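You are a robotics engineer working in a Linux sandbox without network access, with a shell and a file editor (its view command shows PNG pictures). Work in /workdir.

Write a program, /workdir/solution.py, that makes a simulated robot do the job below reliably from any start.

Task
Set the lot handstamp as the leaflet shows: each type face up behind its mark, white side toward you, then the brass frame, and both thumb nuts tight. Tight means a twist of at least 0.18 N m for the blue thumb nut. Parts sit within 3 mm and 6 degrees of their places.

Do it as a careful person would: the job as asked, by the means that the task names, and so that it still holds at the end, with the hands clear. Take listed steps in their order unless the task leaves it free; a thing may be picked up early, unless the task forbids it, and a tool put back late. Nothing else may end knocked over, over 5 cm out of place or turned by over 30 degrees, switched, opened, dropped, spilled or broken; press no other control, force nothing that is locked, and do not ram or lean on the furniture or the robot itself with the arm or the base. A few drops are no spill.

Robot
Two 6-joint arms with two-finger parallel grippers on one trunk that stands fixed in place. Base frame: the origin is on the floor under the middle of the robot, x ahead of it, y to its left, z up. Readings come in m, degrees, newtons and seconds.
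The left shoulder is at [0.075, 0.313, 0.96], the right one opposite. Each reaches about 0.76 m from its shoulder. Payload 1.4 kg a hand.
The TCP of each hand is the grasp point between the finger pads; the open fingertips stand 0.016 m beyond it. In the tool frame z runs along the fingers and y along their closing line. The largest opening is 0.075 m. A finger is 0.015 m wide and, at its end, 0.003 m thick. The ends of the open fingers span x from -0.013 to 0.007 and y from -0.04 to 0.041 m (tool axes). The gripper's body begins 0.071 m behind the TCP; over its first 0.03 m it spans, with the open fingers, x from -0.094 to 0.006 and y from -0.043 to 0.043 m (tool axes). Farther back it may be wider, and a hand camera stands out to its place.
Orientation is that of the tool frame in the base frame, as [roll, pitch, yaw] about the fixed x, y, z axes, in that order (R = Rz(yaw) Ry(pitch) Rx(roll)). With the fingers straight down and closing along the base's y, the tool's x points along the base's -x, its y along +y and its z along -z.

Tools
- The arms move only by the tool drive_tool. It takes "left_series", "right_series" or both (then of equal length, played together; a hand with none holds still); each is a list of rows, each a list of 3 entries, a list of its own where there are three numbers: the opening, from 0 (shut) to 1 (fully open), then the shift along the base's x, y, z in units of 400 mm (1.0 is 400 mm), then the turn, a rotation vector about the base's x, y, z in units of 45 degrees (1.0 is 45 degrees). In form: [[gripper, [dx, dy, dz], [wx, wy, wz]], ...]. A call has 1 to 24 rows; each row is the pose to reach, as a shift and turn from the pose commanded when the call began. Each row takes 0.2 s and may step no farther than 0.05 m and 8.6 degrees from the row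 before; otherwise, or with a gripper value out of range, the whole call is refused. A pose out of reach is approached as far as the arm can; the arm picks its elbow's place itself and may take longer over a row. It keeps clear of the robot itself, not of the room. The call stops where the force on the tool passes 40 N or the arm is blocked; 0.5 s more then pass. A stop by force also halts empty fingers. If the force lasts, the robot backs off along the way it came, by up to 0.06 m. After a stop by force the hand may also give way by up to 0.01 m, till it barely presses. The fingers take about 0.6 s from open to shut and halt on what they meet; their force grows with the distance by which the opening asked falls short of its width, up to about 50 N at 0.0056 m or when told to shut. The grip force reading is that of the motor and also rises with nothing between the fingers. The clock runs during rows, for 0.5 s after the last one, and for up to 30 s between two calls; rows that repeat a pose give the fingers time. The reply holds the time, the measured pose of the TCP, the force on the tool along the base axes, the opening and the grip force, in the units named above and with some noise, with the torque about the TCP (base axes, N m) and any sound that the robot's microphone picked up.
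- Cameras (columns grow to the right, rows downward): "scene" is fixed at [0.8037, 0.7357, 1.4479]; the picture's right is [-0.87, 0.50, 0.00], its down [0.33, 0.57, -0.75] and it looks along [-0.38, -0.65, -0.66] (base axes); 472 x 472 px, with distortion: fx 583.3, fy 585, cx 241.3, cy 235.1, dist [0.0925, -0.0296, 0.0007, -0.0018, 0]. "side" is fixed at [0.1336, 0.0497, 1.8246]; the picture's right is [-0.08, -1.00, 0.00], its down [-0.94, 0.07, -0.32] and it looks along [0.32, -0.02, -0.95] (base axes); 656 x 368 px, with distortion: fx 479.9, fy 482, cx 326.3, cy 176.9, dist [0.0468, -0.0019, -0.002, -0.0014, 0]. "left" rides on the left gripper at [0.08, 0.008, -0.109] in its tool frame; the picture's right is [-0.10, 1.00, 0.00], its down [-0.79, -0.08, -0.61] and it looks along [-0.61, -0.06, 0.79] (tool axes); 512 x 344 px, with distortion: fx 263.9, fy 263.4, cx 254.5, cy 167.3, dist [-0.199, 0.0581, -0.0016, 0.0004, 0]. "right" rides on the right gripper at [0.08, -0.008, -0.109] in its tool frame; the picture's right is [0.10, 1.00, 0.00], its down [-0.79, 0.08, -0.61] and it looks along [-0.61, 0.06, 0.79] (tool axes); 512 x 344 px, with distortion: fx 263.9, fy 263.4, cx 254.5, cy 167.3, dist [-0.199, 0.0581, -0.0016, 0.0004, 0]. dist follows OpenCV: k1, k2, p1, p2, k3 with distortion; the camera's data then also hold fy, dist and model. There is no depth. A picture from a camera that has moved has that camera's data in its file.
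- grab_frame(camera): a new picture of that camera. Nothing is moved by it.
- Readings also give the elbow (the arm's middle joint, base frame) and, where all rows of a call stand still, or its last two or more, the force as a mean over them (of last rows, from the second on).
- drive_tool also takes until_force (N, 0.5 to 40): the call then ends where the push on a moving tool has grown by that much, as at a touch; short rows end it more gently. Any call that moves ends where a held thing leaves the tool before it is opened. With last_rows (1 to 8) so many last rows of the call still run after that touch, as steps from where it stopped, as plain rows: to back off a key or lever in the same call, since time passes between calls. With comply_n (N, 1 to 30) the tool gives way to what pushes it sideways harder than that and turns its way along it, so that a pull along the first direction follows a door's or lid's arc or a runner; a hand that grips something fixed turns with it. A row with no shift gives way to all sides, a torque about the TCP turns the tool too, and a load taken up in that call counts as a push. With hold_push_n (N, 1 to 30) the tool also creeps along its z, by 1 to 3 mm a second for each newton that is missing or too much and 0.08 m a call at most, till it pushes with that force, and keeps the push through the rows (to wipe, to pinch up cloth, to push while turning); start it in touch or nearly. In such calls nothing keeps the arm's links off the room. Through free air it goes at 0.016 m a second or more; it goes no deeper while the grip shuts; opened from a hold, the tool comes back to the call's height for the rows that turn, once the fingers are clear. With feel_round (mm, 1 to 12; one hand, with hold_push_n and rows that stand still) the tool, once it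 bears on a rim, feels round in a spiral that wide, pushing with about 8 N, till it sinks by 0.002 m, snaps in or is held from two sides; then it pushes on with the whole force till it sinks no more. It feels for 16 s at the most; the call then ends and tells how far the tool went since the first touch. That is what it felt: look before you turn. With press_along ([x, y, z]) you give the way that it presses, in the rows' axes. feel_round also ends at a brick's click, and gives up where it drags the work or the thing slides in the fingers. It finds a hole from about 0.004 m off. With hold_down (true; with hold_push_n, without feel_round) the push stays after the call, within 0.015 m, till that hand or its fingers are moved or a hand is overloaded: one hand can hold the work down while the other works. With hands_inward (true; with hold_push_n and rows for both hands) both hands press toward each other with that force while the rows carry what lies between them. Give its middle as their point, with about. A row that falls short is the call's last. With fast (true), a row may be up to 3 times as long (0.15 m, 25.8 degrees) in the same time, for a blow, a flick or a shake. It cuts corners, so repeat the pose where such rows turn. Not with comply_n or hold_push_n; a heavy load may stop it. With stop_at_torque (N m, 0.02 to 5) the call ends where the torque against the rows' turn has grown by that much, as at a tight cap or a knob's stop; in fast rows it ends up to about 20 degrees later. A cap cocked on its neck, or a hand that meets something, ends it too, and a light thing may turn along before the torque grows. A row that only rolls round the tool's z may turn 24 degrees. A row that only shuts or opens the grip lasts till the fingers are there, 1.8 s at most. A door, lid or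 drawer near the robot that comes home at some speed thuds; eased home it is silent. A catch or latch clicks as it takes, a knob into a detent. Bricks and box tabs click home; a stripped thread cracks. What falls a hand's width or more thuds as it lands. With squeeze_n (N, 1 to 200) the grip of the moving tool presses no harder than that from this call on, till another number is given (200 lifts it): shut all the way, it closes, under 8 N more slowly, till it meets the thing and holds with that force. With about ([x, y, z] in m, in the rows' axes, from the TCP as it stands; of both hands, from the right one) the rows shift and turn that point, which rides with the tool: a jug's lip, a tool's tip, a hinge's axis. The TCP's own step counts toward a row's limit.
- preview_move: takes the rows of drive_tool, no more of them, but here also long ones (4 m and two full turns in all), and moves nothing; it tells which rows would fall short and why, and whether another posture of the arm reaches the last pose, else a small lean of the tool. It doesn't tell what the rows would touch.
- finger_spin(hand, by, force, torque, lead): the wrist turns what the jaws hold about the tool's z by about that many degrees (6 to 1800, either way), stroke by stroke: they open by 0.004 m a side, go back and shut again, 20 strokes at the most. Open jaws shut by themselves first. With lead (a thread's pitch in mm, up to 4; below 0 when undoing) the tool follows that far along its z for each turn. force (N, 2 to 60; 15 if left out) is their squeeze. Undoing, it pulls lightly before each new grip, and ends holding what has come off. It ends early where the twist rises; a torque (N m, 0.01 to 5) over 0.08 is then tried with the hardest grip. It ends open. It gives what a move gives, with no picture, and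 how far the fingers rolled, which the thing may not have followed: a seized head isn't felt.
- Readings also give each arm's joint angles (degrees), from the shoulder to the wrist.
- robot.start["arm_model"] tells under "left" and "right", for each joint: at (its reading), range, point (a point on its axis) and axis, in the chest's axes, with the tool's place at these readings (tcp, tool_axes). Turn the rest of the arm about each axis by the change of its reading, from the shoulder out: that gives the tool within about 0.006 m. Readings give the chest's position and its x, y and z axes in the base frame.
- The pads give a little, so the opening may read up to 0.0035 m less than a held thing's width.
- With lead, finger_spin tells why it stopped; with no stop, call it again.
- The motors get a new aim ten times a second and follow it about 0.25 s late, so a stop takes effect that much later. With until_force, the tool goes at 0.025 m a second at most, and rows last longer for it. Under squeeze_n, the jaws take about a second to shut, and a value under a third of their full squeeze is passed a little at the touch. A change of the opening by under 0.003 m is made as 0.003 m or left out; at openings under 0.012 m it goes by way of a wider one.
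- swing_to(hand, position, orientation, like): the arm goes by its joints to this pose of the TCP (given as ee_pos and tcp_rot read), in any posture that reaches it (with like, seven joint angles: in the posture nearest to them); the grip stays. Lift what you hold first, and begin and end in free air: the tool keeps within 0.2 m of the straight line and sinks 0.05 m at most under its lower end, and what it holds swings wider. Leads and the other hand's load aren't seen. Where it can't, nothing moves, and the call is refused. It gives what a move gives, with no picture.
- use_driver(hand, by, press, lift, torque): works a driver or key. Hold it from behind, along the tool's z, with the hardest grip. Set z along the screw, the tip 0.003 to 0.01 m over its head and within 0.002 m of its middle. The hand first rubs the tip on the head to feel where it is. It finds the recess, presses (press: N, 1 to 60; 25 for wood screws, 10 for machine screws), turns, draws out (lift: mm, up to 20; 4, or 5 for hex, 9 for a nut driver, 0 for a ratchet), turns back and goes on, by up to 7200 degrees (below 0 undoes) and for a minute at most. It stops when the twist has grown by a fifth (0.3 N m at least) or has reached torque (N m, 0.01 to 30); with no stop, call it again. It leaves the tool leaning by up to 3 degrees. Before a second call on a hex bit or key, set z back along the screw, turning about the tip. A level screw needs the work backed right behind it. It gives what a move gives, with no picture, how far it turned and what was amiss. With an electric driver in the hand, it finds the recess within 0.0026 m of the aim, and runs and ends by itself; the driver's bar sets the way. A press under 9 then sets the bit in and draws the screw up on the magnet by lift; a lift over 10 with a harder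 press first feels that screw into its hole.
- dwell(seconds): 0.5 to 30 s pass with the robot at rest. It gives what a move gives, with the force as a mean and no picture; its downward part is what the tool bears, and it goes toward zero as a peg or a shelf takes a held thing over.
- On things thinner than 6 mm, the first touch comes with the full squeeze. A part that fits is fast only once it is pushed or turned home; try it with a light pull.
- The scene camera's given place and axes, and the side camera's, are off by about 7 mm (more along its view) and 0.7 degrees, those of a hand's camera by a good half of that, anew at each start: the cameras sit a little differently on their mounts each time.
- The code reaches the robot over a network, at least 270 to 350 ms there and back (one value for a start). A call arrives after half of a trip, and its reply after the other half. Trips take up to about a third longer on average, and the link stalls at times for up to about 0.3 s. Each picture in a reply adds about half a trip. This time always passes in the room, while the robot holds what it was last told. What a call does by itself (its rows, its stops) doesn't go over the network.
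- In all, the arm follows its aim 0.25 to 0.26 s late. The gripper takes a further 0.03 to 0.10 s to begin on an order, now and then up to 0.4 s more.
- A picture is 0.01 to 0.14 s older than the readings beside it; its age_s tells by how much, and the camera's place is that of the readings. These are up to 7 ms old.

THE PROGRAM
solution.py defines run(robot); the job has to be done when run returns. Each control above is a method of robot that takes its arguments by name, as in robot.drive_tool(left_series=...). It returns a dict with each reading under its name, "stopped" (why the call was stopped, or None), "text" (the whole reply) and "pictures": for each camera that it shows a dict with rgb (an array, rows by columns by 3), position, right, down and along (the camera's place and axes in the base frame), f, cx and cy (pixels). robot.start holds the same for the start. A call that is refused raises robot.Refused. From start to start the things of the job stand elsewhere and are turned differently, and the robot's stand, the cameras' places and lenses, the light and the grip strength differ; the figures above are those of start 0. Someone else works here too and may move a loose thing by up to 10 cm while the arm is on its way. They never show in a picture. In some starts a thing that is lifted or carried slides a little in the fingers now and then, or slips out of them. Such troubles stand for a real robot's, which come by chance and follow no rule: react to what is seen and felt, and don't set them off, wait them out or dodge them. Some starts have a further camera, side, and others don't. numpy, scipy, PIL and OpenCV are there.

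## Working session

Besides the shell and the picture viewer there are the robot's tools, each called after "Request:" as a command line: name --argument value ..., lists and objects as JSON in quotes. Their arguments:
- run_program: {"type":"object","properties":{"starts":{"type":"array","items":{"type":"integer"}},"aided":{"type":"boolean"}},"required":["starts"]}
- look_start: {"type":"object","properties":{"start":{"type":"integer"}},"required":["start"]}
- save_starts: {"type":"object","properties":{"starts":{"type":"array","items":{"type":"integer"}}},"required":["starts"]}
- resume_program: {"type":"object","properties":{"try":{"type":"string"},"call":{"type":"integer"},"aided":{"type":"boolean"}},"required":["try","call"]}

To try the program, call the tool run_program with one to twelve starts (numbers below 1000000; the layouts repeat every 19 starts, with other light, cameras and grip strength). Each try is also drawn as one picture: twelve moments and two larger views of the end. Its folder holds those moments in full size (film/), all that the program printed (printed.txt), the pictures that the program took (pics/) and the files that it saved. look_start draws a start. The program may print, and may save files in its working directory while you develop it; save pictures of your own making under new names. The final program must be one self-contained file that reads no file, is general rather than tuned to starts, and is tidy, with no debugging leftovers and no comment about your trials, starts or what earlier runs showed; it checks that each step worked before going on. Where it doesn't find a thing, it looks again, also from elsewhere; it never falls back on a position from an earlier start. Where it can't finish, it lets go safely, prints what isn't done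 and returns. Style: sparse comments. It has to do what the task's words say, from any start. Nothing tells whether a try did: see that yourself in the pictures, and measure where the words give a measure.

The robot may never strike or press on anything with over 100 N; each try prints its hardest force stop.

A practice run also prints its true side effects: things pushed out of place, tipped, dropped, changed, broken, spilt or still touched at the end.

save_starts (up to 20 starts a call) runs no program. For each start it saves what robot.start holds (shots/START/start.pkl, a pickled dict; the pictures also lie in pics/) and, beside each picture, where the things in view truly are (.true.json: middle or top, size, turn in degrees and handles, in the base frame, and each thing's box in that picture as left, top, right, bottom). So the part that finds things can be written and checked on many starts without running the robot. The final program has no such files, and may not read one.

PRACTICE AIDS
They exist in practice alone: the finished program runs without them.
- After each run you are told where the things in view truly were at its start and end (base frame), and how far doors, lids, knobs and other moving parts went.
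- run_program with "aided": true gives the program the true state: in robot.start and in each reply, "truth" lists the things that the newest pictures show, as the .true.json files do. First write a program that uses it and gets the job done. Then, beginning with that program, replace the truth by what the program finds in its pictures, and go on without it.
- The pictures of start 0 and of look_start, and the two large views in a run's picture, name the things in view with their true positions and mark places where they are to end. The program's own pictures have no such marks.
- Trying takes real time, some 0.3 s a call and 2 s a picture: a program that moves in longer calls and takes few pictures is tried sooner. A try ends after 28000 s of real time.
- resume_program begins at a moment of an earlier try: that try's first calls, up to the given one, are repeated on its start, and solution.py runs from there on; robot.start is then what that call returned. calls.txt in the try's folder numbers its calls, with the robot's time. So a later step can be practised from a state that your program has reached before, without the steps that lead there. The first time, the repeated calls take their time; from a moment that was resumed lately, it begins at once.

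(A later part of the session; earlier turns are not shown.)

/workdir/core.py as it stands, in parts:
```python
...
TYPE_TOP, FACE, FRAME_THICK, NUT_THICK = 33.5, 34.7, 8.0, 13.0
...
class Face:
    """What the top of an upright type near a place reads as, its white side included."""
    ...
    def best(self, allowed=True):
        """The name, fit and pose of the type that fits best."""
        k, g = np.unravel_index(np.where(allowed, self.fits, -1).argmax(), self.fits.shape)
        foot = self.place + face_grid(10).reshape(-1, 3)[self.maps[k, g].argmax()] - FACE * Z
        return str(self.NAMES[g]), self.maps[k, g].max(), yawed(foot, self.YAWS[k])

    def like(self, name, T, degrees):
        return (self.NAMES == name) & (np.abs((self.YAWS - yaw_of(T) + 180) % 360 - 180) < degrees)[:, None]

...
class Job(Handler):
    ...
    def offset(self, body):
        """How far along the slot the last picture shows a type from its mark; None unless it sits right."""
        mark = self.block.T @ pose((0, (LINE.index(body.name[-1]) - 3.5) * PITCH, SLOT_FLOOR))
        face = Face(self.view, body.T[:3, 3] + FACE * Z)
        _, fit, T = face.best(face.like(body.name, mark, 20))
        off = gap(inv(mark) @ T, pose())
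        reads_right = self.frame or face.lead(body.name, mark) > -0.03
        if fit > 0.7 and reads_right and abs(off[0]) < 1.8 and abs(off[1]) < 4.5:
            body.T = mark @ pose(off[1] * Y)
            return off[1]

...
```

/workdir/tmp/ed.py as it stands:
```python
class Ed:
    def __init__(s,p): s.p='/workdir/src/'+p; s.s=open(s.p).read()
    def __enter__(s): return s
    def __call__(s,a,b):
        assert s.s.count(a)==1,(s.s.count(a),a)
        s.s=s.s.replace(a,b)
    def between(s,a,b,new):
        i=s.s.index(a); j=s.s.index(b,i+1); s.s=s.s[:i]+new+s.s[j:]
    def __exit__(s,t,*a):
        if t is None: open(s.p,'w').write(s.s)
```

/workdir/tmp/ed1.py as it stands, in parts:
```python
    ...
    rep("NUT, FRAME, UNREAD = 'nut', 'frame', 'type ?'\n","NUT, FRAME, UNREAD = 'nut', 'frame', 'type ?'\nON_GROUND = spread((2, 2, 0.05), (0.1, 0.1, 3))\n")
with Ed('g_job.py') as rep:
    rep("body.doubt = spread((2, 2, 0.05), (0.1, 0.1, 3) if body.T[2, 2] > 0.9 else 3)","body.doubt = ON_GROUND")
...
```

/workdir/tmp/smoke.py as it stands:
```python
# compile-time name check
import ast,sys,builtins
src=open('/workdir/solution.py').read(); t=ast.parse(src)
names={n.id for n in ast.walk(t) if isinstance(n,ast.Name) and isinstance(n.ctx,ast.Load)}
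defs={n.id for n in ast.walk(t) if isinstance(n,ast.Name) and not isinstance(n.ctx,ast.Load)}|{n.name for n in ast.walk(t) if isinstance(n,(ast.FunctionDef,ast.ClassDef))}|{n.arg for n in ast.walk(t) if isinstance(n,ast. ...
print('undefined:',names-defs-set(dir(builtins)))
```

View /workdir/tmp/m.png

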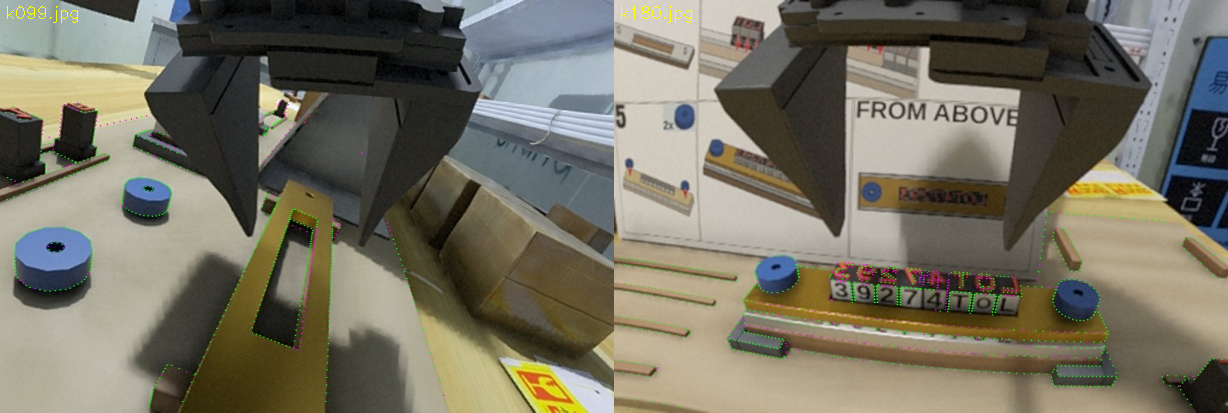

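```bash
cd /workdir; PYTHONPATH=tmp python - <<'E'
from ed import Ed
with Ed('g_job.py') as rep:
    rep("face = Face(self.view, body.T[:3, 3] + FACE * Z)\n        _, fit, T = face.best(face.like(body.name, mark, 20))", "face = Face(self.view, mark[:3, 3] + FACE * Z)\n        _, fit, T = face.best(face.like(body.name, mark, 20))")
E
grep -n "def face_grid" -A8 src/c_vision2.py; sed -n 1,60p src/a_geom.py; ./mk.sh; python tmp/unused.py; grep -n "#" core.py | cut -c1-170
```

```text
132:def face_grid(half):
133-    return 0.4 * np.moveaxis(np.mgrid[-half:half + 1, -half:half + 1, :1][..., 0], 0, -1)
134-
135-
136-@functools.cache
137-def face_patterns():
138-    """Pictures of all faces at all yaws, and for each yaw the window that the type's top fills."""
139-    faces = np.zeros((len(Face.YAWS), len(GLYPHS), 45, 45), np.float32)
140-    for (k, yaw), (g, strokes) in itertools.product(enumerate(Face.YAWS), enumerate(GLYPHS.values())):
"""Sets the lot handstamp: eight types, the brass frame and two thumb nuts.

Lengths are in mm. The work frame lies on the stamp board under the middle of
the block, with x away from the robot, y to its left and z up.
"""
import collections
import contextlib
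import dataclasses
import functools
import itertools
import operator

import cv2
import numpy as np
from numpy.linalg import inv, norm, solve
from scipy.spatial.transform import Rotation

DEG = np.pi / 180
X, Y, Z = np.eye(3)
by_first = operator.itemgetter(0)


class Trouble(Exception):
    """A step did not work and has to be begun anew."""


class Unseen(Trouble):
    """A picture could not be made out."""


# ---------------------------------------------------------------- geometry

def turn(vector):
    return Rotation.from_rotvec(vector).as_matrix()


def pose(place=(0, 0, 0), axes=np.eye(3)):
    T = np.eye(4)
    T[:3, :3], T[:3, 3] = axes, place
    return T


def yawed(place, degrees):
    return pose(place, turn(Z * degrees * DEG))


def yaw_of(T):
    return np.arctan2(T[..., 1, 0], T[..., 0, 0]) / DEG


def shifted(T, shift):
    return pose(shift) @ T


def nudged(T, step):
    """T after a shift and a turn about its own origin, both in outer axes."""
    return pose(T[:3, 3] + step[:3], turn(step[3:]) @ T[:3, :3])


def gap(A, B):
unused: ['_', '__len__', '__post_init__']
long: [] trailing: [] 2403
31:# ---------------------------------------------------------------- geometry
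88:# ------------------------------------------------------------------- model
101:# Strokes of the type faces, as (y, x) pairs.
119:# Rough colours of upward faces and of flanks.
329:# For seeking a fallen part: its maker, its telling material, the least patch of that, the point which such
330:# a patch shows, the steps of the search, and groups of attitudes to begin from.
341:# A finger's outline in the tool frame: x, thickness outward from its pad, z.
347:# Sections across a finger: z, least x, thickness.
373:# ------------------------------------------------------------------ vision
661:# ----------------------------------------------------------------- finding
750:    # The table's yellow falls on the flanks of what lies on it.
855:# -------------------------------------------------------------------- arms
865:# Points of the hand, and how far ahead they have to stay of the robot's middle to clear its chest.
867:# The arm follows badly with its elbow straighter than this.
892:        # The held thing in the tool frame: as it was taken, after it has slid, and as last seen.
1162:# ---------------------------------------------------------------- planning
1199:            # A type that lies is held askew and rights itself the last bit as it is set down.
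1204:            # In a narrow place it is taken as it can be, and laid down elsewhere.
1214:        # A nut on its edge is let go tipped and rights itself; one that lies upside down is first stood on its edge.
1227:        # Far away the frame is only reached with the hand leaning across it.
1233:        # Where it has fallen it may have to be taken by one of its long bars, or by an end.
1278:# ------------------------------------------------------------------- bench
1313:    # Moving
1333:                # Beside the leaflet the way bends outward.
1357:            # A stop of the other arm also changes what this one is commanded.
1383:    # Seeing
1700:    # Getting to know the place
1752:# ---------------------------------------------------------------- handling
1758:# A type enters the slot tipped forward by this many degrees.
2047:                # The thread has caught it.
2054:# --------------------------------------------------------------------- job
2057:# Twists in N m that count as tight, stroke by stroke; they allow for the friction in the readings.
2111:                # A type that has slid in the fingers seems too high or too far along.
2295:            # A nut that was taken too low must not be lifted off its stud.
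2361:            # One that somebody else has shifted stays where it is.
```

```bash
cd /workdir; cp core.py solution.py; cp core.py tmp/core_066.py; python tmp/smoke.py; grep -n "open(\|pickle\|imwrite\|truth" solution.py
```

```text
undefined: set()
```

Request:
run_program --starts '[1007,1008,1009,1012,1015,1017,1019,1020,1022,1013]'

```text
start 1007: the program ran to its end; ended at 1516 s after 666 calls; force stops 0; side effects: none; picture: runs/066_start1007/film.png
truly, at the start (base frame, m): figure nine type middle [0.483, 0.405, 0.74], turned -90.0 degrees; figure two type middle [0.483, 0.317, 0.74], turned -90.0 degrees; letter l type middle [0.483, 0.273, 0.74], turned -90.0 degrees; figure three type middle [0.545, 0.361, 0.74], turned -90.0 degrees; figure seven type middle [0.545, 0.317, 0.74], turned -90.0 degrees; figure four type middle [0.545, 0.273, 0.74], turned -90.0 degrees; letter t type middle [0.483, -0.161, 0.74], turned -90.0 degrees; letter o type middle [0.483, -0.205, 0.74], turned -90.0 degrees; brass clamp frame middle [0.643, -0.113, 0.738], turned -90.0 degrees; blue thumb nut middle [0.553, -0.095, 0.728], turned -90.0 degrees; blue thumb nut middle [0.553, -0.165, 0.728], turned -90.0 degrees; packing carton front flap middle [0.57, 0.565, 0.87], turned to 6.0 degrees (shut -90.0, open 60.0); letter e type middle [0.483, 0.361, 0.74], turned -90.0 degrees; packing carton right flap middle [0.63, 0.481, 0.866], turned to 5.0 degrees (shut -90.0, open 60.0); packing carton left flap middle [0.63, 0.65, 0.866], turned to 7.0 degrees (shut -90.0, open 60.0); figure five type middle [0.545, 0.405, 0.74], turned -90.0 degrees
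truly, at the end (base frame, m): figure nine type middle [0.528, 0.135, 0.756], turned -91.0 degrees; figure two type middle [0.528, 0.121, 0.756], turned -91.0 degrees; letter l type middle [0.528, 0.051, 0.756], turned -90.0 degrees; figure three type middle [0.528, 0.149, 0.756], turned -91.0 degrees; figure seven type middle [0.528, 0.107, 0.756], turned -91.0 degrees; figure four type middle [0.528, 0.092, 0.756], turned -90.0 degrees; letter t type middle [0.528, 0.078, 0.756], turned -90.0 degrees; letter o type middle [0.528, 0.065, 0.756], turned -90.0 degrees; brass clamp frame middle [0.528, 0.101, 0.752], turned 90.0 degrees; blue thumb nut middle [0.529, 0.194, 0.762], turned -123.0 degrees; blue thumb nut middle [0.528, 0.006, 0.762], turned -123.0 degrees; letter e type middle [0.483, 0.361, 0.74], turned -90.0 degrees; packing carton front flap middle [0.57, 0.565, 0.87], turned to 6.0 degrees (shut -90.0, open 60.0); figure five type middle [0.545, 0.405, 0.74], turned -90.0 degrees; packing carton right flap middle [0.63, 0.481, 0.866], turned to 5.0 degrees (shut -90.0, open 60.0); packing carton left flap middle [0.63, 0.65, 0.866], turned to 7.0 degrees (shut -90.0, open 60.0)
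truly, parts that move: packing carton front flap turns from -90 (shut) to 60 (open) degrees: 6 at the start, 6 to 6 on the way, 6 at the end; packing carton right flap turns from -90 (shut) to 60 (open) degrees: 5 at the start, 5 to 5 on the way, 5 at the end; packing carton left flap turns from -90 (shut) to 60 (open) degrees: 7 at the start, 7 to 7 on the way, 7 at the end
Trouble: stopped in row 15 (left hand): the held thing left the tool; the commanded pose is now the measured one
The handstamp is set.

start 1008: the program ran to its end; ended at 1916 s after 897 calls; force stops 0; side effects: none; picture: runs/066_start1008/film.png
truly, at the start (base frame, m): figure nine type middle [0.483, 0.205, 0.74], turned -90.0 degrees; figure two type middle [0.483, 0.117, 0.74], turned -90.0 degrees; letter l type middle [0.483, 0.073, 0.74], turned -90.0 degrees; figure three type middle [0.545, 0.161, 0.74], turned -90.0 degrees; figure seven type middle [0.545, 0.117, 0.74], turned -90.0 degrees; figure four type middle [0.545, 0.073, 0.74], turned -90.0 degrees; letter t type middle [0.483, -0.361, 0.74], turned -90.0 degrees; letter o type middle [0.483, -0.405, 0.74], turned -90.0 degrees; brass clamp frame middle [0.643, -0.313, 0.738], turned -90.0 degrees; blue thumb nut middle [0.546, -0.281, 0.728], turned 78.0 degrees; blue thumb nut middle [0.553, -0.365, 0.728], turned -90.0 degrees; packing carton front flap middle [0.57, 0.365, 0.87], turned to 6.0 degrees (shut -90.0, open 60.0); packing carton left flap middle [0.63, 0.45, 0.866], turned to 7.0 degrees (shut -90.0, open 60.0); dispatch card middle [0.53, 0.6, 0.71], turned -87.0 degrees; packing carton right flap middle [0.63, 0.28, 0.866], turned to 5.0 degrees (shut -90.0, open 60.0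); packing carton middle [0.63, 0.365, 0.773], turned -90.0 degrees
truly, at the end (base frame, m): figure nine type middle [0.529, -0.064, 0.756], turned -91.0 degrees; figure two type middle [0.529, -0.078, 0.756], turned -91.0 degrees; letter l type middle [0.528, -0.149, 0.756], turned -90.0 degrees; figure three type middle [0.529, -0.05, 0.756], turned -91.0 degrees; figure seven type middle [0.528, -0.092, 0.756], turned -90.0 degrees; figure four type middle [0.528, -0.106, 0.756], turned -89.0 degrees; letter t type middle [0.528, -0.121, 0.756], turned -90.0 degrees; letter o type middle [0.528, -0.135, 0.756], turned -90.0 degrees; brass clamp frame middle [0.528, -0.099, 0.752], turned -91.0 degrees; blue thumb nut middle [0.529, -0.005, 0.762], turned -95.0 degrees; blue thumb nut middle [0.528, -0.193, 0.762], turned -92.0 degrees; packing carton front flap middle [0.57, 0.365, 0.87], turned to 6.0 degrees (shut -90.0, open 60.0); figure one type middle [0.483, -0.316, 0.74], turned -90.0 degrees; dispatch card middle [0.53, 0.6, 0.71], turned -87.0 degrees; packing carton left flap middle [0.63, 0.45, 0.866], turned to 7.0 degrees (shut -90.0, open 60.0); letter f type middle [0.483, -0.272, 0.74], turned -90.0 degrees
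truly, parts that move: packing carton front flap turns from -90 (shut) to 60 (open) degrees: 6 at the start, 6 to 6 on the way, 6 at the end; packing carton left flap turns from -90 (shut) to 60 (open) degrees: 7 at the start, 7 to 7 on the way, 7 at the end; packing carton right flap turns from -90 (shut) to 60 (open) degrees: 5 at the start, 5 to 5 on the way, 5 at the end; sheet end turns from -120 (shut) to 120 (open) degrees: 0 at the start, 0 to 0 on the way, 0 at the end
Trouble: the right camera does not make out the board
Trouble: the nut is not where it was
The handstamp is set.

start 1009: the program ran to its end; ended at 1561 s after 794 calls; force stops 0; side effects: none; picture: runs/066_start1009/film.png
truly, at the start (base frame, m): figure nine type middle [0.383, 0.255, 0.74], turned -90.0 degrees; figure two type middle [0.383, 0.167, 0.74], turned -90.0 degrees; letter l type middle [0.383, 0.123, 0.74], turned -90.0 degrees; figure three type middle [0.445, 0.211, 0.74], turned -90.0 degrees; figure seven type middle [0.445, 0.167, 0.74], turned -90.0 degrees; figure four type middle [0.445, 0.123, 0.74], turned -90.0 degrees; letter t type middle [0.383, -0.311, 0.74], turned -90.0 degrees; letter o type middle [0.383, -0.355, 0.74], turned -90.0 degrees; brass clamp frame middle [0.543, -0.263, 0.738], turned -90.0 degrees; blue thumb nut middle [0.444, -0.261, 0.728], turned -50.0 degrees; blue thumb nut middle [0.453, -0.315, 0.728], turned -90.0 degrees; packing carton front flap middle [0.47, 0.415, 0.87], turned to 6.0 degrees (shut -90.0, open 60.0); letter f type middle [0.383, -0.223, 0.74], turned -90.0 degrees; figure one type middle [0.383, -0.267, 0.74], turned -90.0 degrees; packing carton left flap middle [0.53, 0.5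, 0.866], turned to 7.0 degrees (shut -90.0, open 60.0); packing carton right flap middle [0.53, 0.33, 0.866], turned to 5.0 degrees (shut -90.0, open 60.0)
truly, at the end (base frame, m): figure nine type middle [0.428, -0.014, 0.756], turned -91.0 degrees; figure two type middle [0.427, -0.028, 0.756], turned -90.0 degrees; letter l type middle [0.427, -0.097, 0.756], turned -90.0 degrees; figure three type middle [0.428, 0.0, 0.756], turned -91.0 degrees; figure seven type middle [0.427, -0.042, 0.756], turned -90.0 degrees; figure four type middle [0.427, -0.056, 0.756], turned -90.0 degrees; letter t type middle [0.427, -0.07, 0.756], turned -90.0 degrees; letter o type middle [0.427, -0.084, 0.756], turned -90.0 degrees; brass clamp frame middle [0.427, -0.05, 0.752], turned -90.0 degrees; blue thumb nut middle [0.428, 0.045, 0.762], turned 19.0 degrees; blue thumb nut middle [0.427, -0.143, 0.762], turned -100.0 degrees; packing carton front flap middle [0.47, 0.415, 0.87], turned to 6.0 degrees (shut -90.0, open 60.0); packing carton left flap middle [0.53, 0.5, 0.866], turned to 7.0 degrees (shut -90.0, open 60.0); figure one type middle [0.382, -0.267, 0.74], turned -90.0 degrees; packing carton right flap middle [0.53, 0.33, 0.866], turned to 5.0 degrees (shut -90.0, open 60.0); dispatch card middle [0.43, 0.65, 0.71], turned -87.0 degrees
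truly, parts that move: packing carton front flap turns from -90 (shut) to 60 (open) degrees: 6 at the start, 6 to 6 on the way, 6 at the end; packing carton left flap turns from -90 (shut) to 60 (open) degrees: 7 at the start, 7 to 7 on the way, 7 at the end; packing carton right flap turns from -90 (shut) to 60 (open) degrees: 5 at the start, 5 to 5 on the way, 5 at the end; packing carton back flap turns from -90 (shut) to 60 (open) degrees: 4 at the start, 4 to 4 on the way, 4 at the end
The handstamp is set.

start 1012: the program ran to its end; ended at 1576 s after 758 calls; force stops 0; side effects: none; picture: runs/066_start1012/film.png
truly, at the start (base frame, m): figure nine type middle [0.383, 0.205, 0.74], turned -90.0 degrees; figure two type middle [0.383, 0.117, 0.74], turned -90.0 degrees; letter l type middle [0.383, 0.073, 0.74], turned -90.0 degrees; figure three type middle [0.445, 0.161, 0.74], turned -90.0 degrees; figure seven type middle [0.445, 0.117, 0.74], turned -90.0 degrees; figure four type middle [0.445, 0.058, 0.74], turned 176.0 degrees; letter t type middle [0.383, -0.361, 0.74], turned -90.0 degrees; letter o type middle [0.383, -0.405, 0.74], turned -90.0 degrees; brass clamp frame middle [0.543, -0.313, 0.738], turned -90.0 degrees; blue thumb nut middle [0.453, -0.295, 0.728], turned -90.0 degrees; blue thumb nut middle [0.471, -0.35, 0.728], turned -124.0 degrees; packing carton front flap middle [0.47, 0.365, 0.87], turned to 6.0 degrees (shut -90.0, open 60.0); packing carton left flap middle [0.53, 0.45, 0.866], turned to 7.0 degrees (shut -90.0, open 60.0); letter f type middle [0.383, -0.273, 0.74], turned -90.0 degrees; figure one type middle [0.383, -0.317, 0.74], turned -90.0 degrees; packing carton right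 flap middle [0.53, 0.28, 0.866], turned to 5.0 degrees (shut -90.0, open 60.0)
truly, at the end (base frame, m): figure nine type middle [0.428, -0.064, 0.756], turned -90.0 degrees; figure two type middle [0.428, -0.078, 0.756], turned -90.0 degrees; letter l type middle [0.427, -0.147, 0.756], turned -90.0 degrees; figure three type middle [0.428, -0.05, 0.756], turned -90.0 degrees; figure seven type middle [0.427, -0.092, 0.756], turned -90.0 degrees; figure four type middle [0.427, -0.106, 0.756], turned -90.0 degrees; letter t type middle [0.427, -0.12, 0.756], turned -90.0 degrees; letter o type middle [0.427, -0.133, 0.756], turned -90.0 degrees; brass clamp frame middle [0.427, -0.1, 0.752], turned -90.0 degrees; blue thumb nut middle [0.428, -0.005, 0.762], turned -103.0 degrees; blue thumb nut middle [0.427, -0.193, 0.762], turned -80.0 degrees; packing carton front flap middle [0.47, 0.365, 0.87], turned to 6.0 degrees (shut -90.0, open 60.0); packing carton left flap middle [0.53, 0.45, 0.866], turned to 7.0 degrees (shut -90.0, open 60.0); figure one type middle [0.382, -0.317, 0.74], turned -90.0 degrees; dispatch card middle [0.43, 0.6, 0.71], turned -87.0 degrees; letter f type middle [0.383, -0.273, 0.74], turned -90.0 degrees
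truly, parts that move: packing carton front flap turns from -90 (shut) to 60 (open) degrees: 6 at the start, 6 to 6 on the way, 6 at the end; packing carton left flap turns from -90 (shut) to 60 (open) degrees: 7 at the start, 7 to 7 on the way, 7 at the end; packing carton right flap turns from -90 (shut) to 60 (open) degrees: 5 at the start, 5 to 5 on the way, 5 at the end; packing carton back flap turns from -90 (shut) to 60 (open) degrees: 4 at the start, 4 to 4 on the way, 4 at the end
Trouble: stopped in row 6 (right hand): the held thing left the tool; the commanded pose is now the measured one
The handstamp is set.

start 1015: the program ran to its end; ended at 1538 s after 738 calls; force stops 0; side effects: none; picture: runs/066_start1015/film.png
truly, at the start (base frame, m): figure nine type middle [0.43, 0.369, 0.74], turned 12.0 degrees; figure two type middle [0.433, 0.267, 0.74], turned -90.0 degrees; letter l type middle [0.433, 0.223, 0.74], turned -90.0 degrees; figure three type middle [0.495, 0.311, 0.74], turned -90.0 degrees; figure seven type middle [0.495, 0.267, 0.74], turned -90.0 degrees; figure four type middle [0.495, 0.223, 0.74], turned -90.0 degrees; letter t type middle [0.433, -0.211, 0.74], turned -90.0 degrees; letter o type middle [0.433, -0.255, 0.74], turned -90.0 degrees; brass clamp frame middle [0.593, -0.163, 0.738], turned -90.0 degrees; blue thumb nut middle [0.503, -0.145, 0.728], turned -90.0 degrees; blue thumb nut middle [0.514, -0.21, 0.728], turned -145.0 degrees; packing carton front flap middle [0.52, 0.515, 0.87], turned to 6.0 degrees (shut -90.0, open 60.0); letter e type middle [0.433, 0.311, 0.74], turned -90.0 degrees; packing carton right flap middle [0.58, 0.43, 0.866], turned to 5.0 degrees (shut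 -90.0, open 60.0); figure five type middle [0.495, 0.355, 0.74], turned -90.0 degrees; packing carton left flap middle [0.58, 0.6, 0.866], turned to 7.0 degrees (shut -90.0, open 60.0)
truly, at the end (base frame, m): figure nine type middle [0.478, 0.086, 0.756], turned -91.0 degrees; figure two type middle [0.478, 0.072, 0.756], turned -91.0 degrees; letter l type middle [0.477, 0.003, 0.756], turned -90.0 degrees; figure three type middle [0.478, 0.1, 0.756], turned -91.0 degrees; figure seven type middle [0.477, 0.058, 0.756], turned -91.0 degrees; figure four type middle [0.477, 0.044, 0.756], turned -90.0 degrees; letter t type middle [0.477, 0.031, 0.756], turned -90.0 degrees; letter o type middle [0.477, 0.016, 0.756], turned -90.0 degrees; brass clamp frame middle [0.477, 0.05, 0.752], turned -91.0 degrees; blue thumb nut middle [0.478, 0.145, 0.762], turned 109.0 degrees; blue thumb nut middle [0.477, -0.043, 0.762], turned -88.0 degrees; packing carton front flap middle [0.52, 0.515, 0.87], turned to 6.0 degrees (shut -90.0, open 60.0); letter e type middle [0.433, 0.311, 0.74], turned -90.0 degrees; packing carton right flap middle [0.58, 0.43, 0.866], turned to 5.0 degrees (shut -90.0, open 60.0); figure five type middle [0.495, 0.355, 0.74], turned -90.0 degrees; packing carton left flap middle [0.58, 0.6, 0.866], turned to 7.0 degrees (shut -90.0, open 60.0)
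truly, parts that move: packing carton front flap turns from -90 (shut) to 60 (open) degrees: 6 at the start, 6 to 6 on the way, 6 at the end; packing carton right flap turns from -90 (shut) to 60 (open) degrees: 5 at the start, 5 to 5 on the way, 5 at the end; packing carton left flap turns from -90 (shut) to 60 (open) degrees: 7 at the start, 7 to 7 on the way, 7 at the end
The handstamp is set.

start 1017: the program ran to its end; ended at 1469 s after 719 calls; force stops 0; side effects: none; picture: runs/066_start1017/film.png
truly, at the start (base frame, m): figure nine type middle [0.383, 0.305, 0.74], turned -90.0 degrees; figure two type middle [0.383, 0.217, 0.74], turned -90.0 degrees; letter l type middle [0.383, 0.173, 0.74], turned -90.0 degrees; figure three type middle [0.445, 0.261, 0.74], turned -90.0 degrees; figure seven type middle [0.445, 0.217, 0.74], turned -90.0 degrees; figure four type middle [0.445, 0.173, 0.74], turned -90.0 degrees; letter t type middle [0.383, -0.261, 0.74], turned -90.0 degrees; letter o type middle [0.383, -0.305, 0.74], turned -90.0 degrees; brass clamp frame middle [0.543, -0.213, 0.738], turned -90.0 degrees; blue thumb nut middle [0.448, -0.176, 0.728], turned 29.0 degrees; blue thumb nut middle [0.453, -0.265, 0.728], turned -90.0 degrees; letter f type middle [0.383, -0.173, 0.74], turned -90.0 degrees; figure one type middle [0.383, -0.217, 0.74], turned -90.0 degrees; packing carton front flap middle [0.47, 0.465, 0.87], turned to 6.0 degrees (shut -90.0, open 60.0); handstamp block middle [0.428, 0.0, 0.744], turned -90.0 degrees; packing carton right flap middle [0.53, 0.38, 0.866], turned to 5.0 degrees (shut -90.0, open 60.0)
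truly, at the end (base frame, m): figure nine type middle [0.428, 0.036, 0.756], turned -90.0 degrees; figure two type middle [0.428, 0.022, 0.756], turned -90.0 degrees; letter l type middle [0.427, -0.047, 0.756], turned -90.0 degrees; figure three type middle [0.428, 0.05, 0.756], turned -90.0 degrees; figure seven type middle [0.428, 0.008, 0.756], turned -90.0 degrees; figure four type middle [0.428, -0.006, 0.756], turned -90.0 degrees; letter t type middle [0.428, -0.02, 0.756], turned -90.0 degrees; letter o type middle [0.427, -0.033, 0.756], turned -90.0 degrees; brass clamp frame middle [0.427, 0.0, 0.752], turned -90.0 degrees; blue thumb nut middle [0.429, 0.095, 0.762], turned -39.0 degrees; blue thumb nut middle [0.427, -0.093, 0.762], turned -99.0 degrees; packing carton front flap middle [0.47, 0.465, 0.87], turned to 6.0 degrees (shut -90.0, open 60.0); packing carton left flap middle [0.53, 0.55, 0.866], turned to 7.0 degrees (shut -90.0, open 60.0); packing carton right flap middle [0.53, 0.38, 0.866], turned to 5.0 degrees (shut -90.0, open 60.0); letter e type middle [0.383, 0.261, 0.74], turned -90.0 degrees; figure five type middle [0.445, 0.305, 0.74], turned -90.0 degrees
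truly, parts that move: packing carton front flap turns from -90 (shut) to 60 (open) degrees: 6 at the start, 6 to 6 on the way, 6 at the end; packing carton right flap turns from -90 (shut) to 60 (open) degrees: 5 at the start, 5 to 5 on the way, 5 at the end; packing carton left flap turns from -90 (shut) to 60 (open) degrees: 7 at the start, 7 to 7 on the way, 7 at the end; packing carton back flap turns from -90 (shut) to 60 (open) degrees: 4 at the start, 4 to 4 on the way, 4 at the end
The handstamp is set.

start 1019: the program ran to its end; ended at 1756 s after 823 calls; force stops 0; side effects: none; picture: runs/066_start1019/film.png
truly, at the start (base frame, m): figure nine type middle [0.483, 0.305, 0.74], turned -90.0 degrees; figure two type middle [0.483, 0.217, 0.74], turned -90.0 degrees; letter l type middle [0.483, 0.173, 0.74], turned -90.0 degrees; figure three type middle [0.545, 0.261, 0.74], turned -90.0 degrees; figure seven type middle [0.545, 0.217, 0.74], turned -90.0 degrees; figure four type middle [0.545, 0.173, 0.74], turned -90.0 degrees; letter t type middle [0.483, -0.261, 0.74], turned -90.0 degrees; letter o type middle [0.483, -0.305, 0.74], turned -90.0 degrees; brass clamp frame middle [0.643, -0.213, 0.738], turned -90.0 degrees; blue thumb nut middle [0.553, -0.195, 0.728], turned -90.0 degrees; blue thumb nut middle [0.553, -0.265, 0.728], turned -90.0 degrees; packing carton front flap middle [0.57, 0.465, 0.87], turned to 6.0 degrees (shut -90.0, open 60.0); letter e type middle [0.483, 0.261, 0.74], turned -90.0 degrees; packing carton left flap middle [0.63, 0.55, 0.866], turned to 7.0 degrees (shut -90.0, open 60.0); packing carton right flap middle [0.63, 0.38, 0.866], turned to 5.0 degrees (shut -90.0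, open 60.0); figure five type middle [0.545, 0.305, 0.74], turned -90.0 degrees
truly, at the end (base frame, m): figure nine type middle [0.528, 0.035, 0.756], turned -90.0 degrees; figure two type middle [0.528, 0.021, 0.756], turned -90.0 degrees; letter l type middle [0.528, -0.049, 0.756], turned -90.0 degrees; figure three type middle [0.528, 0.048, 0.756], turned -90.0 degrees; figure seven type middle [0.528, 0.007, 0.756], turned -90.0 degrees; figure four type middle [0.528, -0.008, 0.756], turned -90.0 degrees; letter t type middle [0.528, -0.021, 0.756], turned -90.0 degrees; letter o type middle [0.528, -0.036, 0.756], turned -90.0 degrees; brass clamp frame middle [0.528, -0.001, 0.752], turned 90.0 degrees; blue thumb nut middle [0.529, 0.094, 0.762], turned 144.0 degrees; blue thumb nut middle [0.528, -0.094, 0.762], turned -124.0 degrees; packing carton front flap middle [0.57, 0.465, 0.87], turned to 6.0 degrees (shut -90.0, open 60.0); letter e type middle [0.484, 0.261, 0.74], turned -90.0 degrees; figure one type middle [0.483, -0.217, 0.74], turned -90.0 degrees; packing carton left flap middle [0.63, 0.55, 0.866], turned to 7.0 degrees (shut -90.0, open 60.0); figure five type middle [0.546, 0.305, 0.74], turned -90.0 degrees
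truly, parts that move: packing carton front flap turns from -90 (shut) to 60 (open) degrees: 6 at the start, 6 to 6 on the way, 6 at the end; packing carton left flap turns from -90 (shut) to 60 (open) degrees: 7 at the start, 7 to 7 on the way, 7 at the end; packing carton right flap turns from -90 (shut) to 60 (open) degrees: 5 at the start, 5 to 5 on the way, 5 at the end
Trouble: a pose was out of reach
The handstamp is set.

start 1020: the program ran to its end; ended at 1708 s after 777 calls; force stops 0; side effects: none; picture: runs/066_start1020/film.png
truly, at the start (base frame, m): figure nine type middle [0.483, 0.355, 0.74], turned -90.0 degrees; figure two type middle [0.483, 0.267, 0.74], turned -90.0 degrees; letter l type middle [0.483, 0.223, 0.74], turned -90.0 degrees; figure three type middle [0.545, 0.311, 0.74], turned -90.0 degrees; figure seven type middle [0.545, 0.267, 0.74], turned -90.0 degrees; figure four type middle [0.545, 0.223, 0.74], turned -90.0 degrees; letter t type middle [0.483, -0.211, 0.74], turned -90.0 degrees; letter o type middle [0.483, -0.264, 0.74], turned 34.0 degrees; brass clamp frame middle [0.643, -0.163, 0.738], turned -90.0 degrees; blue thumb nut middle [0.54, -0.156, 0.728], turned -29.0 degrees; blue thumb nut middle [0.553, -0.215, 0.728], turned -90.0 degrees; packing carton front flap middle [0.57, 0.515, 0.87], turned to 6.0 degrees (shut -90.0, open 60.0); letter e type middle [0.483, 0.311, 0.74], turned -90.0 degrees; packing carton right flap middle [0.63, 0.43, 0.866], turned to 5.0 degrees (shut -90.0, open 60.0); figure five type middle [0.545, 0.355, 0.74], turned -90.0 degrees; figure one type middle [0.483, -0.167, 0.74], turned -90.0 degrees
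truly, at the end (base frame, m): figure nine type middle [0.528, 0.084, 0.756], turned -91.0 degrees; figure two type middle [0.528, 0.07, 0.756], turned -91.0 degrees; letter l type middle [0.527, 0.0, 0.756], turned -90.0 degrees; figure three type middle [0.528, 0.098, 0.756], turned -91.0 degrees; figure seven type middle [0.528, 0.056, 0.756], turned -91.0 degrees; figure four type middle [0.528, 0.041, 0.756], turned -90.0 degrees; letter t type middle [0.528, 0.028, 0.756], turned -90.0 degrees; letter o type middle [0.528, 0.014, 0.756], turned -90.0 degrees; brass clamp frame middle [0.527, 0.05, 0.752], turned -90.0 degrees; blue thumb nut middle [0.529, 0.143, 0.762], turned 140.0 degrees; blue thumb nut middle [0.527, -0.045, 0.762], turned -126.0 degrees; packing carton front flap middle [0.57, 0.515, 0.87], turned to 6.0 degrees (shut -90.0, open 60.0); letter e type middle [0.483, 0.311, 0.74], turned -90.0 degrees; figure five type middle [0.545, 0.355, 0.74], turned -90.0 degrees; packing carton right flap middle [0.63, 0.43, 0.866], turned to 5.0 degrees (shut -90.0, open 60.0)
truly, parts that move: packing carton front flap turns from -90 (shut) to 60 (open) degrees: 6 at the start, 6 to 6 on the way, 6 at the end; packing carton right flap turns from -90 (shut) to 60 (open) degrees: 5 at the start, 5 to 5 on the way, 5 at the end; packing carton left flap turns from -90 (shut) to 60 (open) degrees: 7 at the start, 7 to 7 on the way, 7 at the end
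The handstamp is set.

start 1022: the program ran to its end; ended at 1590 s after 820 calls; force stops 0; side effects: none; picture: runs/066_start1022/film.png
truly, at the start (base frame, m): figure nine type middle [0.433, 0.305, 0.74], turned -90.0 degrees; figure two type middle [0.433, 0.217, 0.74], turned -90.0 degrees; letter l type middle [0.433, 0.173, 0.74], turned -90.0 degrees; figure three type middle [0.495, 0.261, 0.74], turned -90.0 degrees; figure seven type middle [0.495, 0.217, 0.74], turned -90.0 degrees; figure four type middle [0.495, 0.173, 0.74], turned -90.0 degrees; letter t type middle [0.433, -0.261, 0.74], turned -90.0 degrees; letter o type middle [0.433, -0.305, 0.74], turned -90.0 degrees; brass clamp frame middle [0.593, -0.213, 0.738], turned -90.0 degrees; blue thumb nut middle [0.503, -0.195, 0.728], turned -90.0 degrees; blue thumb nut middle [0.503, -0.265, 0.728], turned -90.0 degrees; letter f type middle [0.433, -0.173, 0.74], turned -90.0 degrees; figure one type middle [0.433, -0.217, 0.74], turned -90.0 degrees; handstamp block middle [0.478, 0.0, 0.744], turned -90.0 degrees; letter e type middle [0.433, 0.261, 0.74], turned -90.0 degrees; stamp leaflet middle [0.61, 0.118, 0.867], turned -90.0 degrees
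truly, at the end (base frame, m): figure nine type middle [0.478, 0.036, 0.756], turned -90.0 degrees; figure two type middle [0.478, 0.022, 0.756], turned -90.0 degrees; letter l type middle [0.477, -0.048, 0.756], turned -90.0 degrees; figure three type middle [0.478, 0.05, 0.756], turned -90.0 degrees; figure seven type middle [0.478, 0.008, 0.756], turned -91.0 degrees; figure four type middle [0.478, -0.006, 0.756], turned -90.0 degrees; letter t type middle [0.478, -0.02, 0.756], turned -90.0 degrees; letter o type middle [0.478, -0.034, 0.756], turned -90.0 degrees; brass clamp frame middle [0.477, 0.0, 0.752], turned -90.0 degrees; blue thumb nut middle [0.479, 0.095, 0.762], turned 113.0 degrees; blue thumb nut middle [0.478, -0.093, 0.762], turned -159.0 degrees; packing carton front flap middle [0.52, 0.465, 0.87], turned to 6.0 degrees (shut -90.0, open 60.0); letter e type middle [0.433, 0.261, 0.74], turned -90.0 degrees; packing carton left flap middle [0.58, 0.55, 0.866], turned to 7.0 degrees (shut -90.0, open 60.0); packing carton right flap middle [0.58, 0.38, 0.866], turned to 5.0 degrees (shut -90.0, open 60.0); figure five type middle [0.495, 0.305, 0.74], turned -90.0 degrees
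truly, parts that move: packing carton right flap turns from -90 (shut) to 60 (open) degrees: 5 at the start, 5 to 5 on the way, 5 at the end; packing carton front flap turns from -90 (shut) to 60 (open) degrees: 6 at the start, 6 to 6 on the way, 6 at the end; packing carton left flap turns from -90 (shut) to 60 (open) degrees: 7 at the start, 7 to 7 on the way, 7 at the end
The handstamp is set.

start 1013: the program ran to its end; ended at 1743 s after 757 calls; force stops 0; side effects: none; picture: runs/066_start1013/film.png
truly, at the start (base frame, m): figure nine type middle [0.383, 0.205, 0.74], turned -90.0 degrees; figure two type middle [0.383, 0.117, 0.74], turned -90.0 degrees; letter l type middle [0.383, 0.073, 0.74], turned -90.0 degrees; figure three type middle [0.445, 0.161, 0.74], turned -90.0 degrees; figure seven type middle [0.445, 0.117, 0.74], turned -90.0 degrees; figure four type middle [0.445, 0.073, 0.74], turned -90.0 degrees; letter t type middle [0.383, -0.361, 0.74], turned -90.0 degrees; letter o type middle [0.383, -0.405, 0.74], turned -90.0 degrees; brass clamp frame middle [0.543, -0.313, 0.738], turned -90.0 degrees; blue thumb nut middle [0.453, -0.295, 0.728], turned -90.0 degrees; blue thumb nut middle [0.453, -0.365, 0.728], turned -90.0 degrees; packing carton front flap middle [0.47, 0.365, 0.87], turned to 6.0 degrees (shut -90.0, open 60.0); letter f type middle [0.383, -0.273, 0.74], turned -90.0 degrees; figure one type middle [0.383, -0.317, 0.74], turned -90.0 degrees; packing carton left flap middle [0.53, 0.45, 0.866], turned to 7.0 degrees (shut -90.0, open 60.0); handstamp block middle [0.428, -0.1, 0.744], turned -90.0 degrees
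truly, at the end (base frame, m): figure nine type middle [0.428, -0.064, 0.756], turned -91.0 degrees; figure two type middle [0.428, -0.078, 0.756], turned -91.0 degrees; letter l type middle [0.427, -0.148, 0.756], turned -90.0 degrees; figure three type middle [0.428, -0.05, 0.756], turned -91.0 degrees; figure seven type middle [0.427, -0.093, 0.756], turned -90.0 degrees; figure four type middle [0.427, -0.107, 0.756], turned -90.0 degrees; letter t type middle [0.427, -0.121, 0.756], turned -90.0 degrees; letter o type middle [0.427, -0.134, 0.756], turned -90.0 degrees; brass clamp frame middle [0.427, -0.1, 0.752], turned -90.0 degrees; blue thumb nut middle [0.428, -0.005, 0.762], turned -99.0 degrees; blue thumb nut middle [0.427, -0.193, 0.762], turned -123.0 degrees; packing carton front flap middle [0.47, 0.365, 0.87], turned to 6.0 degrees (shut -90.0, open 60.0); figure one type middle [0.383, -0.317, 0.74], turned -90.0 degrees; packing carton left flap middle [0.53, 0.45, 0.866], turned to 7.0 degrees (shut -90.0, open 60.0); dispatch card middle [0.43, 0.6, 0.71], turned -87.0 degrees; letter f type middle [0.383, -0.273, 0.74], turned -90.0 degrees
truly, parts that move: packing carton front flap turns from -90 (shut) to 60 (open) degrees: 6 at the start, 6 to 6 on the way, 6 at the end; packing carton left flap turns from -90 (shut) to 60 (open) degrees: 7 at the start, 7 to 7 on the way, 7 at the end; packing carton right flap turns from -90 (shut) to 60 (open) degrees: 5 at the start, 5 to 5 on the way, 5 at the end; packing carton back flap turns from -90 (shut) to 60 (open) degrees: 4 at the start, 4 to 4 on the way, 4 at the end
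The handstamp is set.
```

View /workdir/runs/066_start1009/film.png

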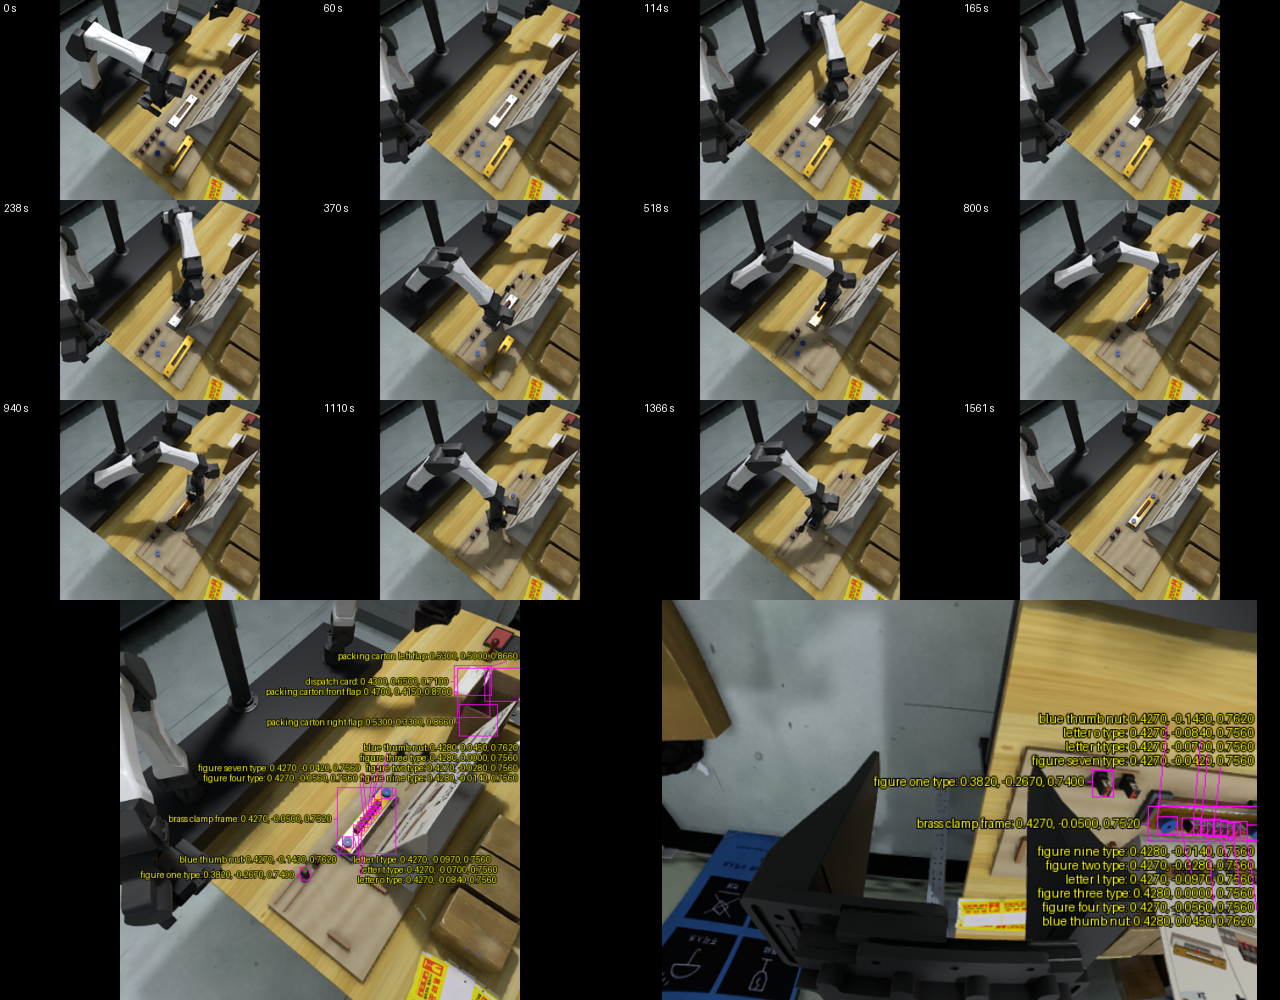

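```bash
cd /workdir; ls runs/066_start1009 runs/066_start1009/film; ls runs/066_start1009/pics | tail -5; grep -n "send.*F\[" runs/065_start338/trace.txt | sed -n 1,3p; awk '/done set_frame/{p=1} /done inspect/{if(p)exit} p' runs/065_start338/trace.txt | grep -v "offset type [92O7T]" | cut -c1-180;  awk '/done set_frame/{p=1} /done inspect/{if(p)exit} p' runs/065_start331/trace.txt | grep -v "offset type [92O7T]" | cut -c1-180
```

```text
runs/066_start1009:
calls.txt
film
film.png
pics
printed.txt
solution.py

runs/066_start1009/film:
00_0s.png
01_60s.png
02_114s.png
03_165s.png
04_238s.png
05_370s.png
06_518s.png
07_800s.png
08_940s.png
09_1110s.png
10_1366s.png
11_1561s.png
783_right.png
804_right.json
804_right.png
852_right.json
852_right.png
28:     send 2 [16.9 262.0 32.3 | 0.1 0.1 -89.1] F[-0.2, 0.3, 0.4] M[0.0, -0.01, -0.04] o15.5 f16
43:     send 2 [-44.7 303.4 39.0 | -7.6 -7.9 -88.8] F[-0.3, 1.4, -0.3] M[-0.01, 0.03, 0.0] o15.2 f17
62:     send 2 [-46.1 215.1 33.4 | -7.9 -7.1 -90.6] F[-0.9, -0.1, 1.8] M[0.01, -0.01, 0.02] o15.5 f17
done set_frame clock 517 cpu 5
checkpoint c263 call 263
  view_from [ 0.2  1.6 46.8] 50
    k093 l t522 0.79 [2.0 -1.3 1.2 | -0.2 -0.4 0.0] block:82/122 frame:72/146  
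  offset type 3[0.3 50.1 16.1 | 0.0 0.0 0.1] -> -0.1
  offset type 4[0.4 -5.3 16.1 | 0.0 0.0 0.1] -> 1.2
  offset type L[0.5 -46.4 16.1 | 0.0 0.0 0.1] -> 2.7
    k094 l t528 0.74 [-0.3 -0.4 1.9 | -0.0 -0.0 -0.2] block:95/68 2:60/53 9:60/58 L:71/36 7:65/56 4:68/45 O:78/66 T:77/44 frame:90/130  
     send 12 [-0.6 -11.8 54.0 | -15.1 -14.0 -88.0] F[-1.8, 3.0, 0.0] M[-0.11, -0.07, 0.0] o15.8 f12
  view_from [ 0.4  1.8 46.8] 50
    k095 l t545 0.80 [0.9 -0.1 -0.8 | -0.1 -0.2 0.2] block:82/126 frame:76/145  
  offset type 3[0.4 50.0 16.1 | 0.0 0.0 0.1] -> -0.3
  offset type 4[0.5 -5.9 16.1 | 0.0 0.0 0.1] -> 0.6
  offset type L[0.5 -47.4 16.0 | 0.0 0.0 0.1] -> 1.6
done spread_line clock 545 cpu 4
checkpoint c275 call 275
  view_from [ 0.5  1.3 46.8] 50
    k096 l t549 0.81 [0.4 0.1 -0.5 | 0.1 -0.0 0.1] block:85/121 frame:78/145  
  offset type 3[0.5 50.0 16.1 | 0.0 0.0 0.1] -> -0.3
  offset type 4[0.5 -5.8 16.1 | 0.0 0.0 0.1] -> 0.7
  offset type L[0.6 -47.3 16.0 | 0.0 0.0 0.1] -> 1.8
done set_frame clock 532 cpu 6
checkpoint c263 call 263
  view_from [ 0.1  1.3 46.8] 50
    k091 l t537 0.80 [-1.3 -1.6 -0.2 | -0.2 -0.1 -0.4] block:81/173 frame:81/176  
  offset type 3[0.4 49.9 16.1 | -0.0 0.1 0.0] -> -0.1
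  offset type 4[0.4 -5.5 16.1 | -0.0 0.1 0.0] -> 1.4
  offset type L[0.4 -47.4 16.1 | -0.0 0.1 0.0] -> 2.0
    k092 l t543 0.77 [1.9 2.6 1.5 | 0.1 -0.1 0.1] block:77/62 9:87/44 2:72/46 L:73/39 7:65/54 4:83/49 O:80/68 T:81/42 frame:92/90  
     send 13 [0.4 -17.8 56.1 | -7.5 -6.5 -89.2] F[-2.4, 3.2, 0.1] M[-0.06, -0.06, -0.06] o15.8 f11
  view_from [ 0.4  1.5 46.8] 50
    k093 l t562 0.83 [-1.4 -2.4 -0.8 | -0.2 -0.0 -0.1] block:83/178 frame:73/180  
  offset type 3[0.5 50.0 16.0 | -0.0 0.1 -0.0] -> -0.0
  offset type 4[0.5 -5.5 16.1 | -0.0 0.1 -0.0] -> 1.3
  offset type L[0.5 -47.5 16.1 | -0.0 0.1 -0.0] -> 1.9
    k094 l t568 0.81 [1.9 3.4 1.7 | 0.2 -0.1 0.4] block:55/58 9:82/44 2:76/45 L:56/43 7:68/54 4:79/50 O:68/68 T:63/42 frame:92/89  
     send 13 [0.2 -14.7 53.7 | -7.3 -6.2 -89.4] F[-1.2, 2.8, -0.3] M[-0.06, -0.03, -0.01] o15.7 f11
  view_from [ 0.5  1.4 46.8] 50
    k095 l t585 0.85 [-1.5 -1.8 -1.7 | -0.2 0.2 -0.2] block:74/173 frame:71/160  
  offset type 3[0.5 50.0 16.0 | -0.0 0.1 -0.0] -> -0.1
  offset type 4[0.5 -5.8 16.1 | -0.0 0.1 -0.0] -> 0.9
  offset type L[0.5 -48.1 16.1 | -0.0 0.1 -0.0] -> 1.2
done spread_line clock 585 cpu 7
checkpoint c286 call 286
  view_from [ 0.5  1.2 46.8] 50
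    k096 l t589 0.82 [-0.2 -0.6 0.1 | -0.1 -0.0 -0.1] block:85/157 frame:75/178  
  offset type 3[0.5 50.1 16.0 | -0.0 0.1 0.0] -> -0.0
  offset type 4[0.5 -5.8 16.1 | -0.0 0.1 0.0] -> 0.9
  offset type L[0.6 -48.2 16.1 | -0.0 0.1 0.0] -> 1.2
```

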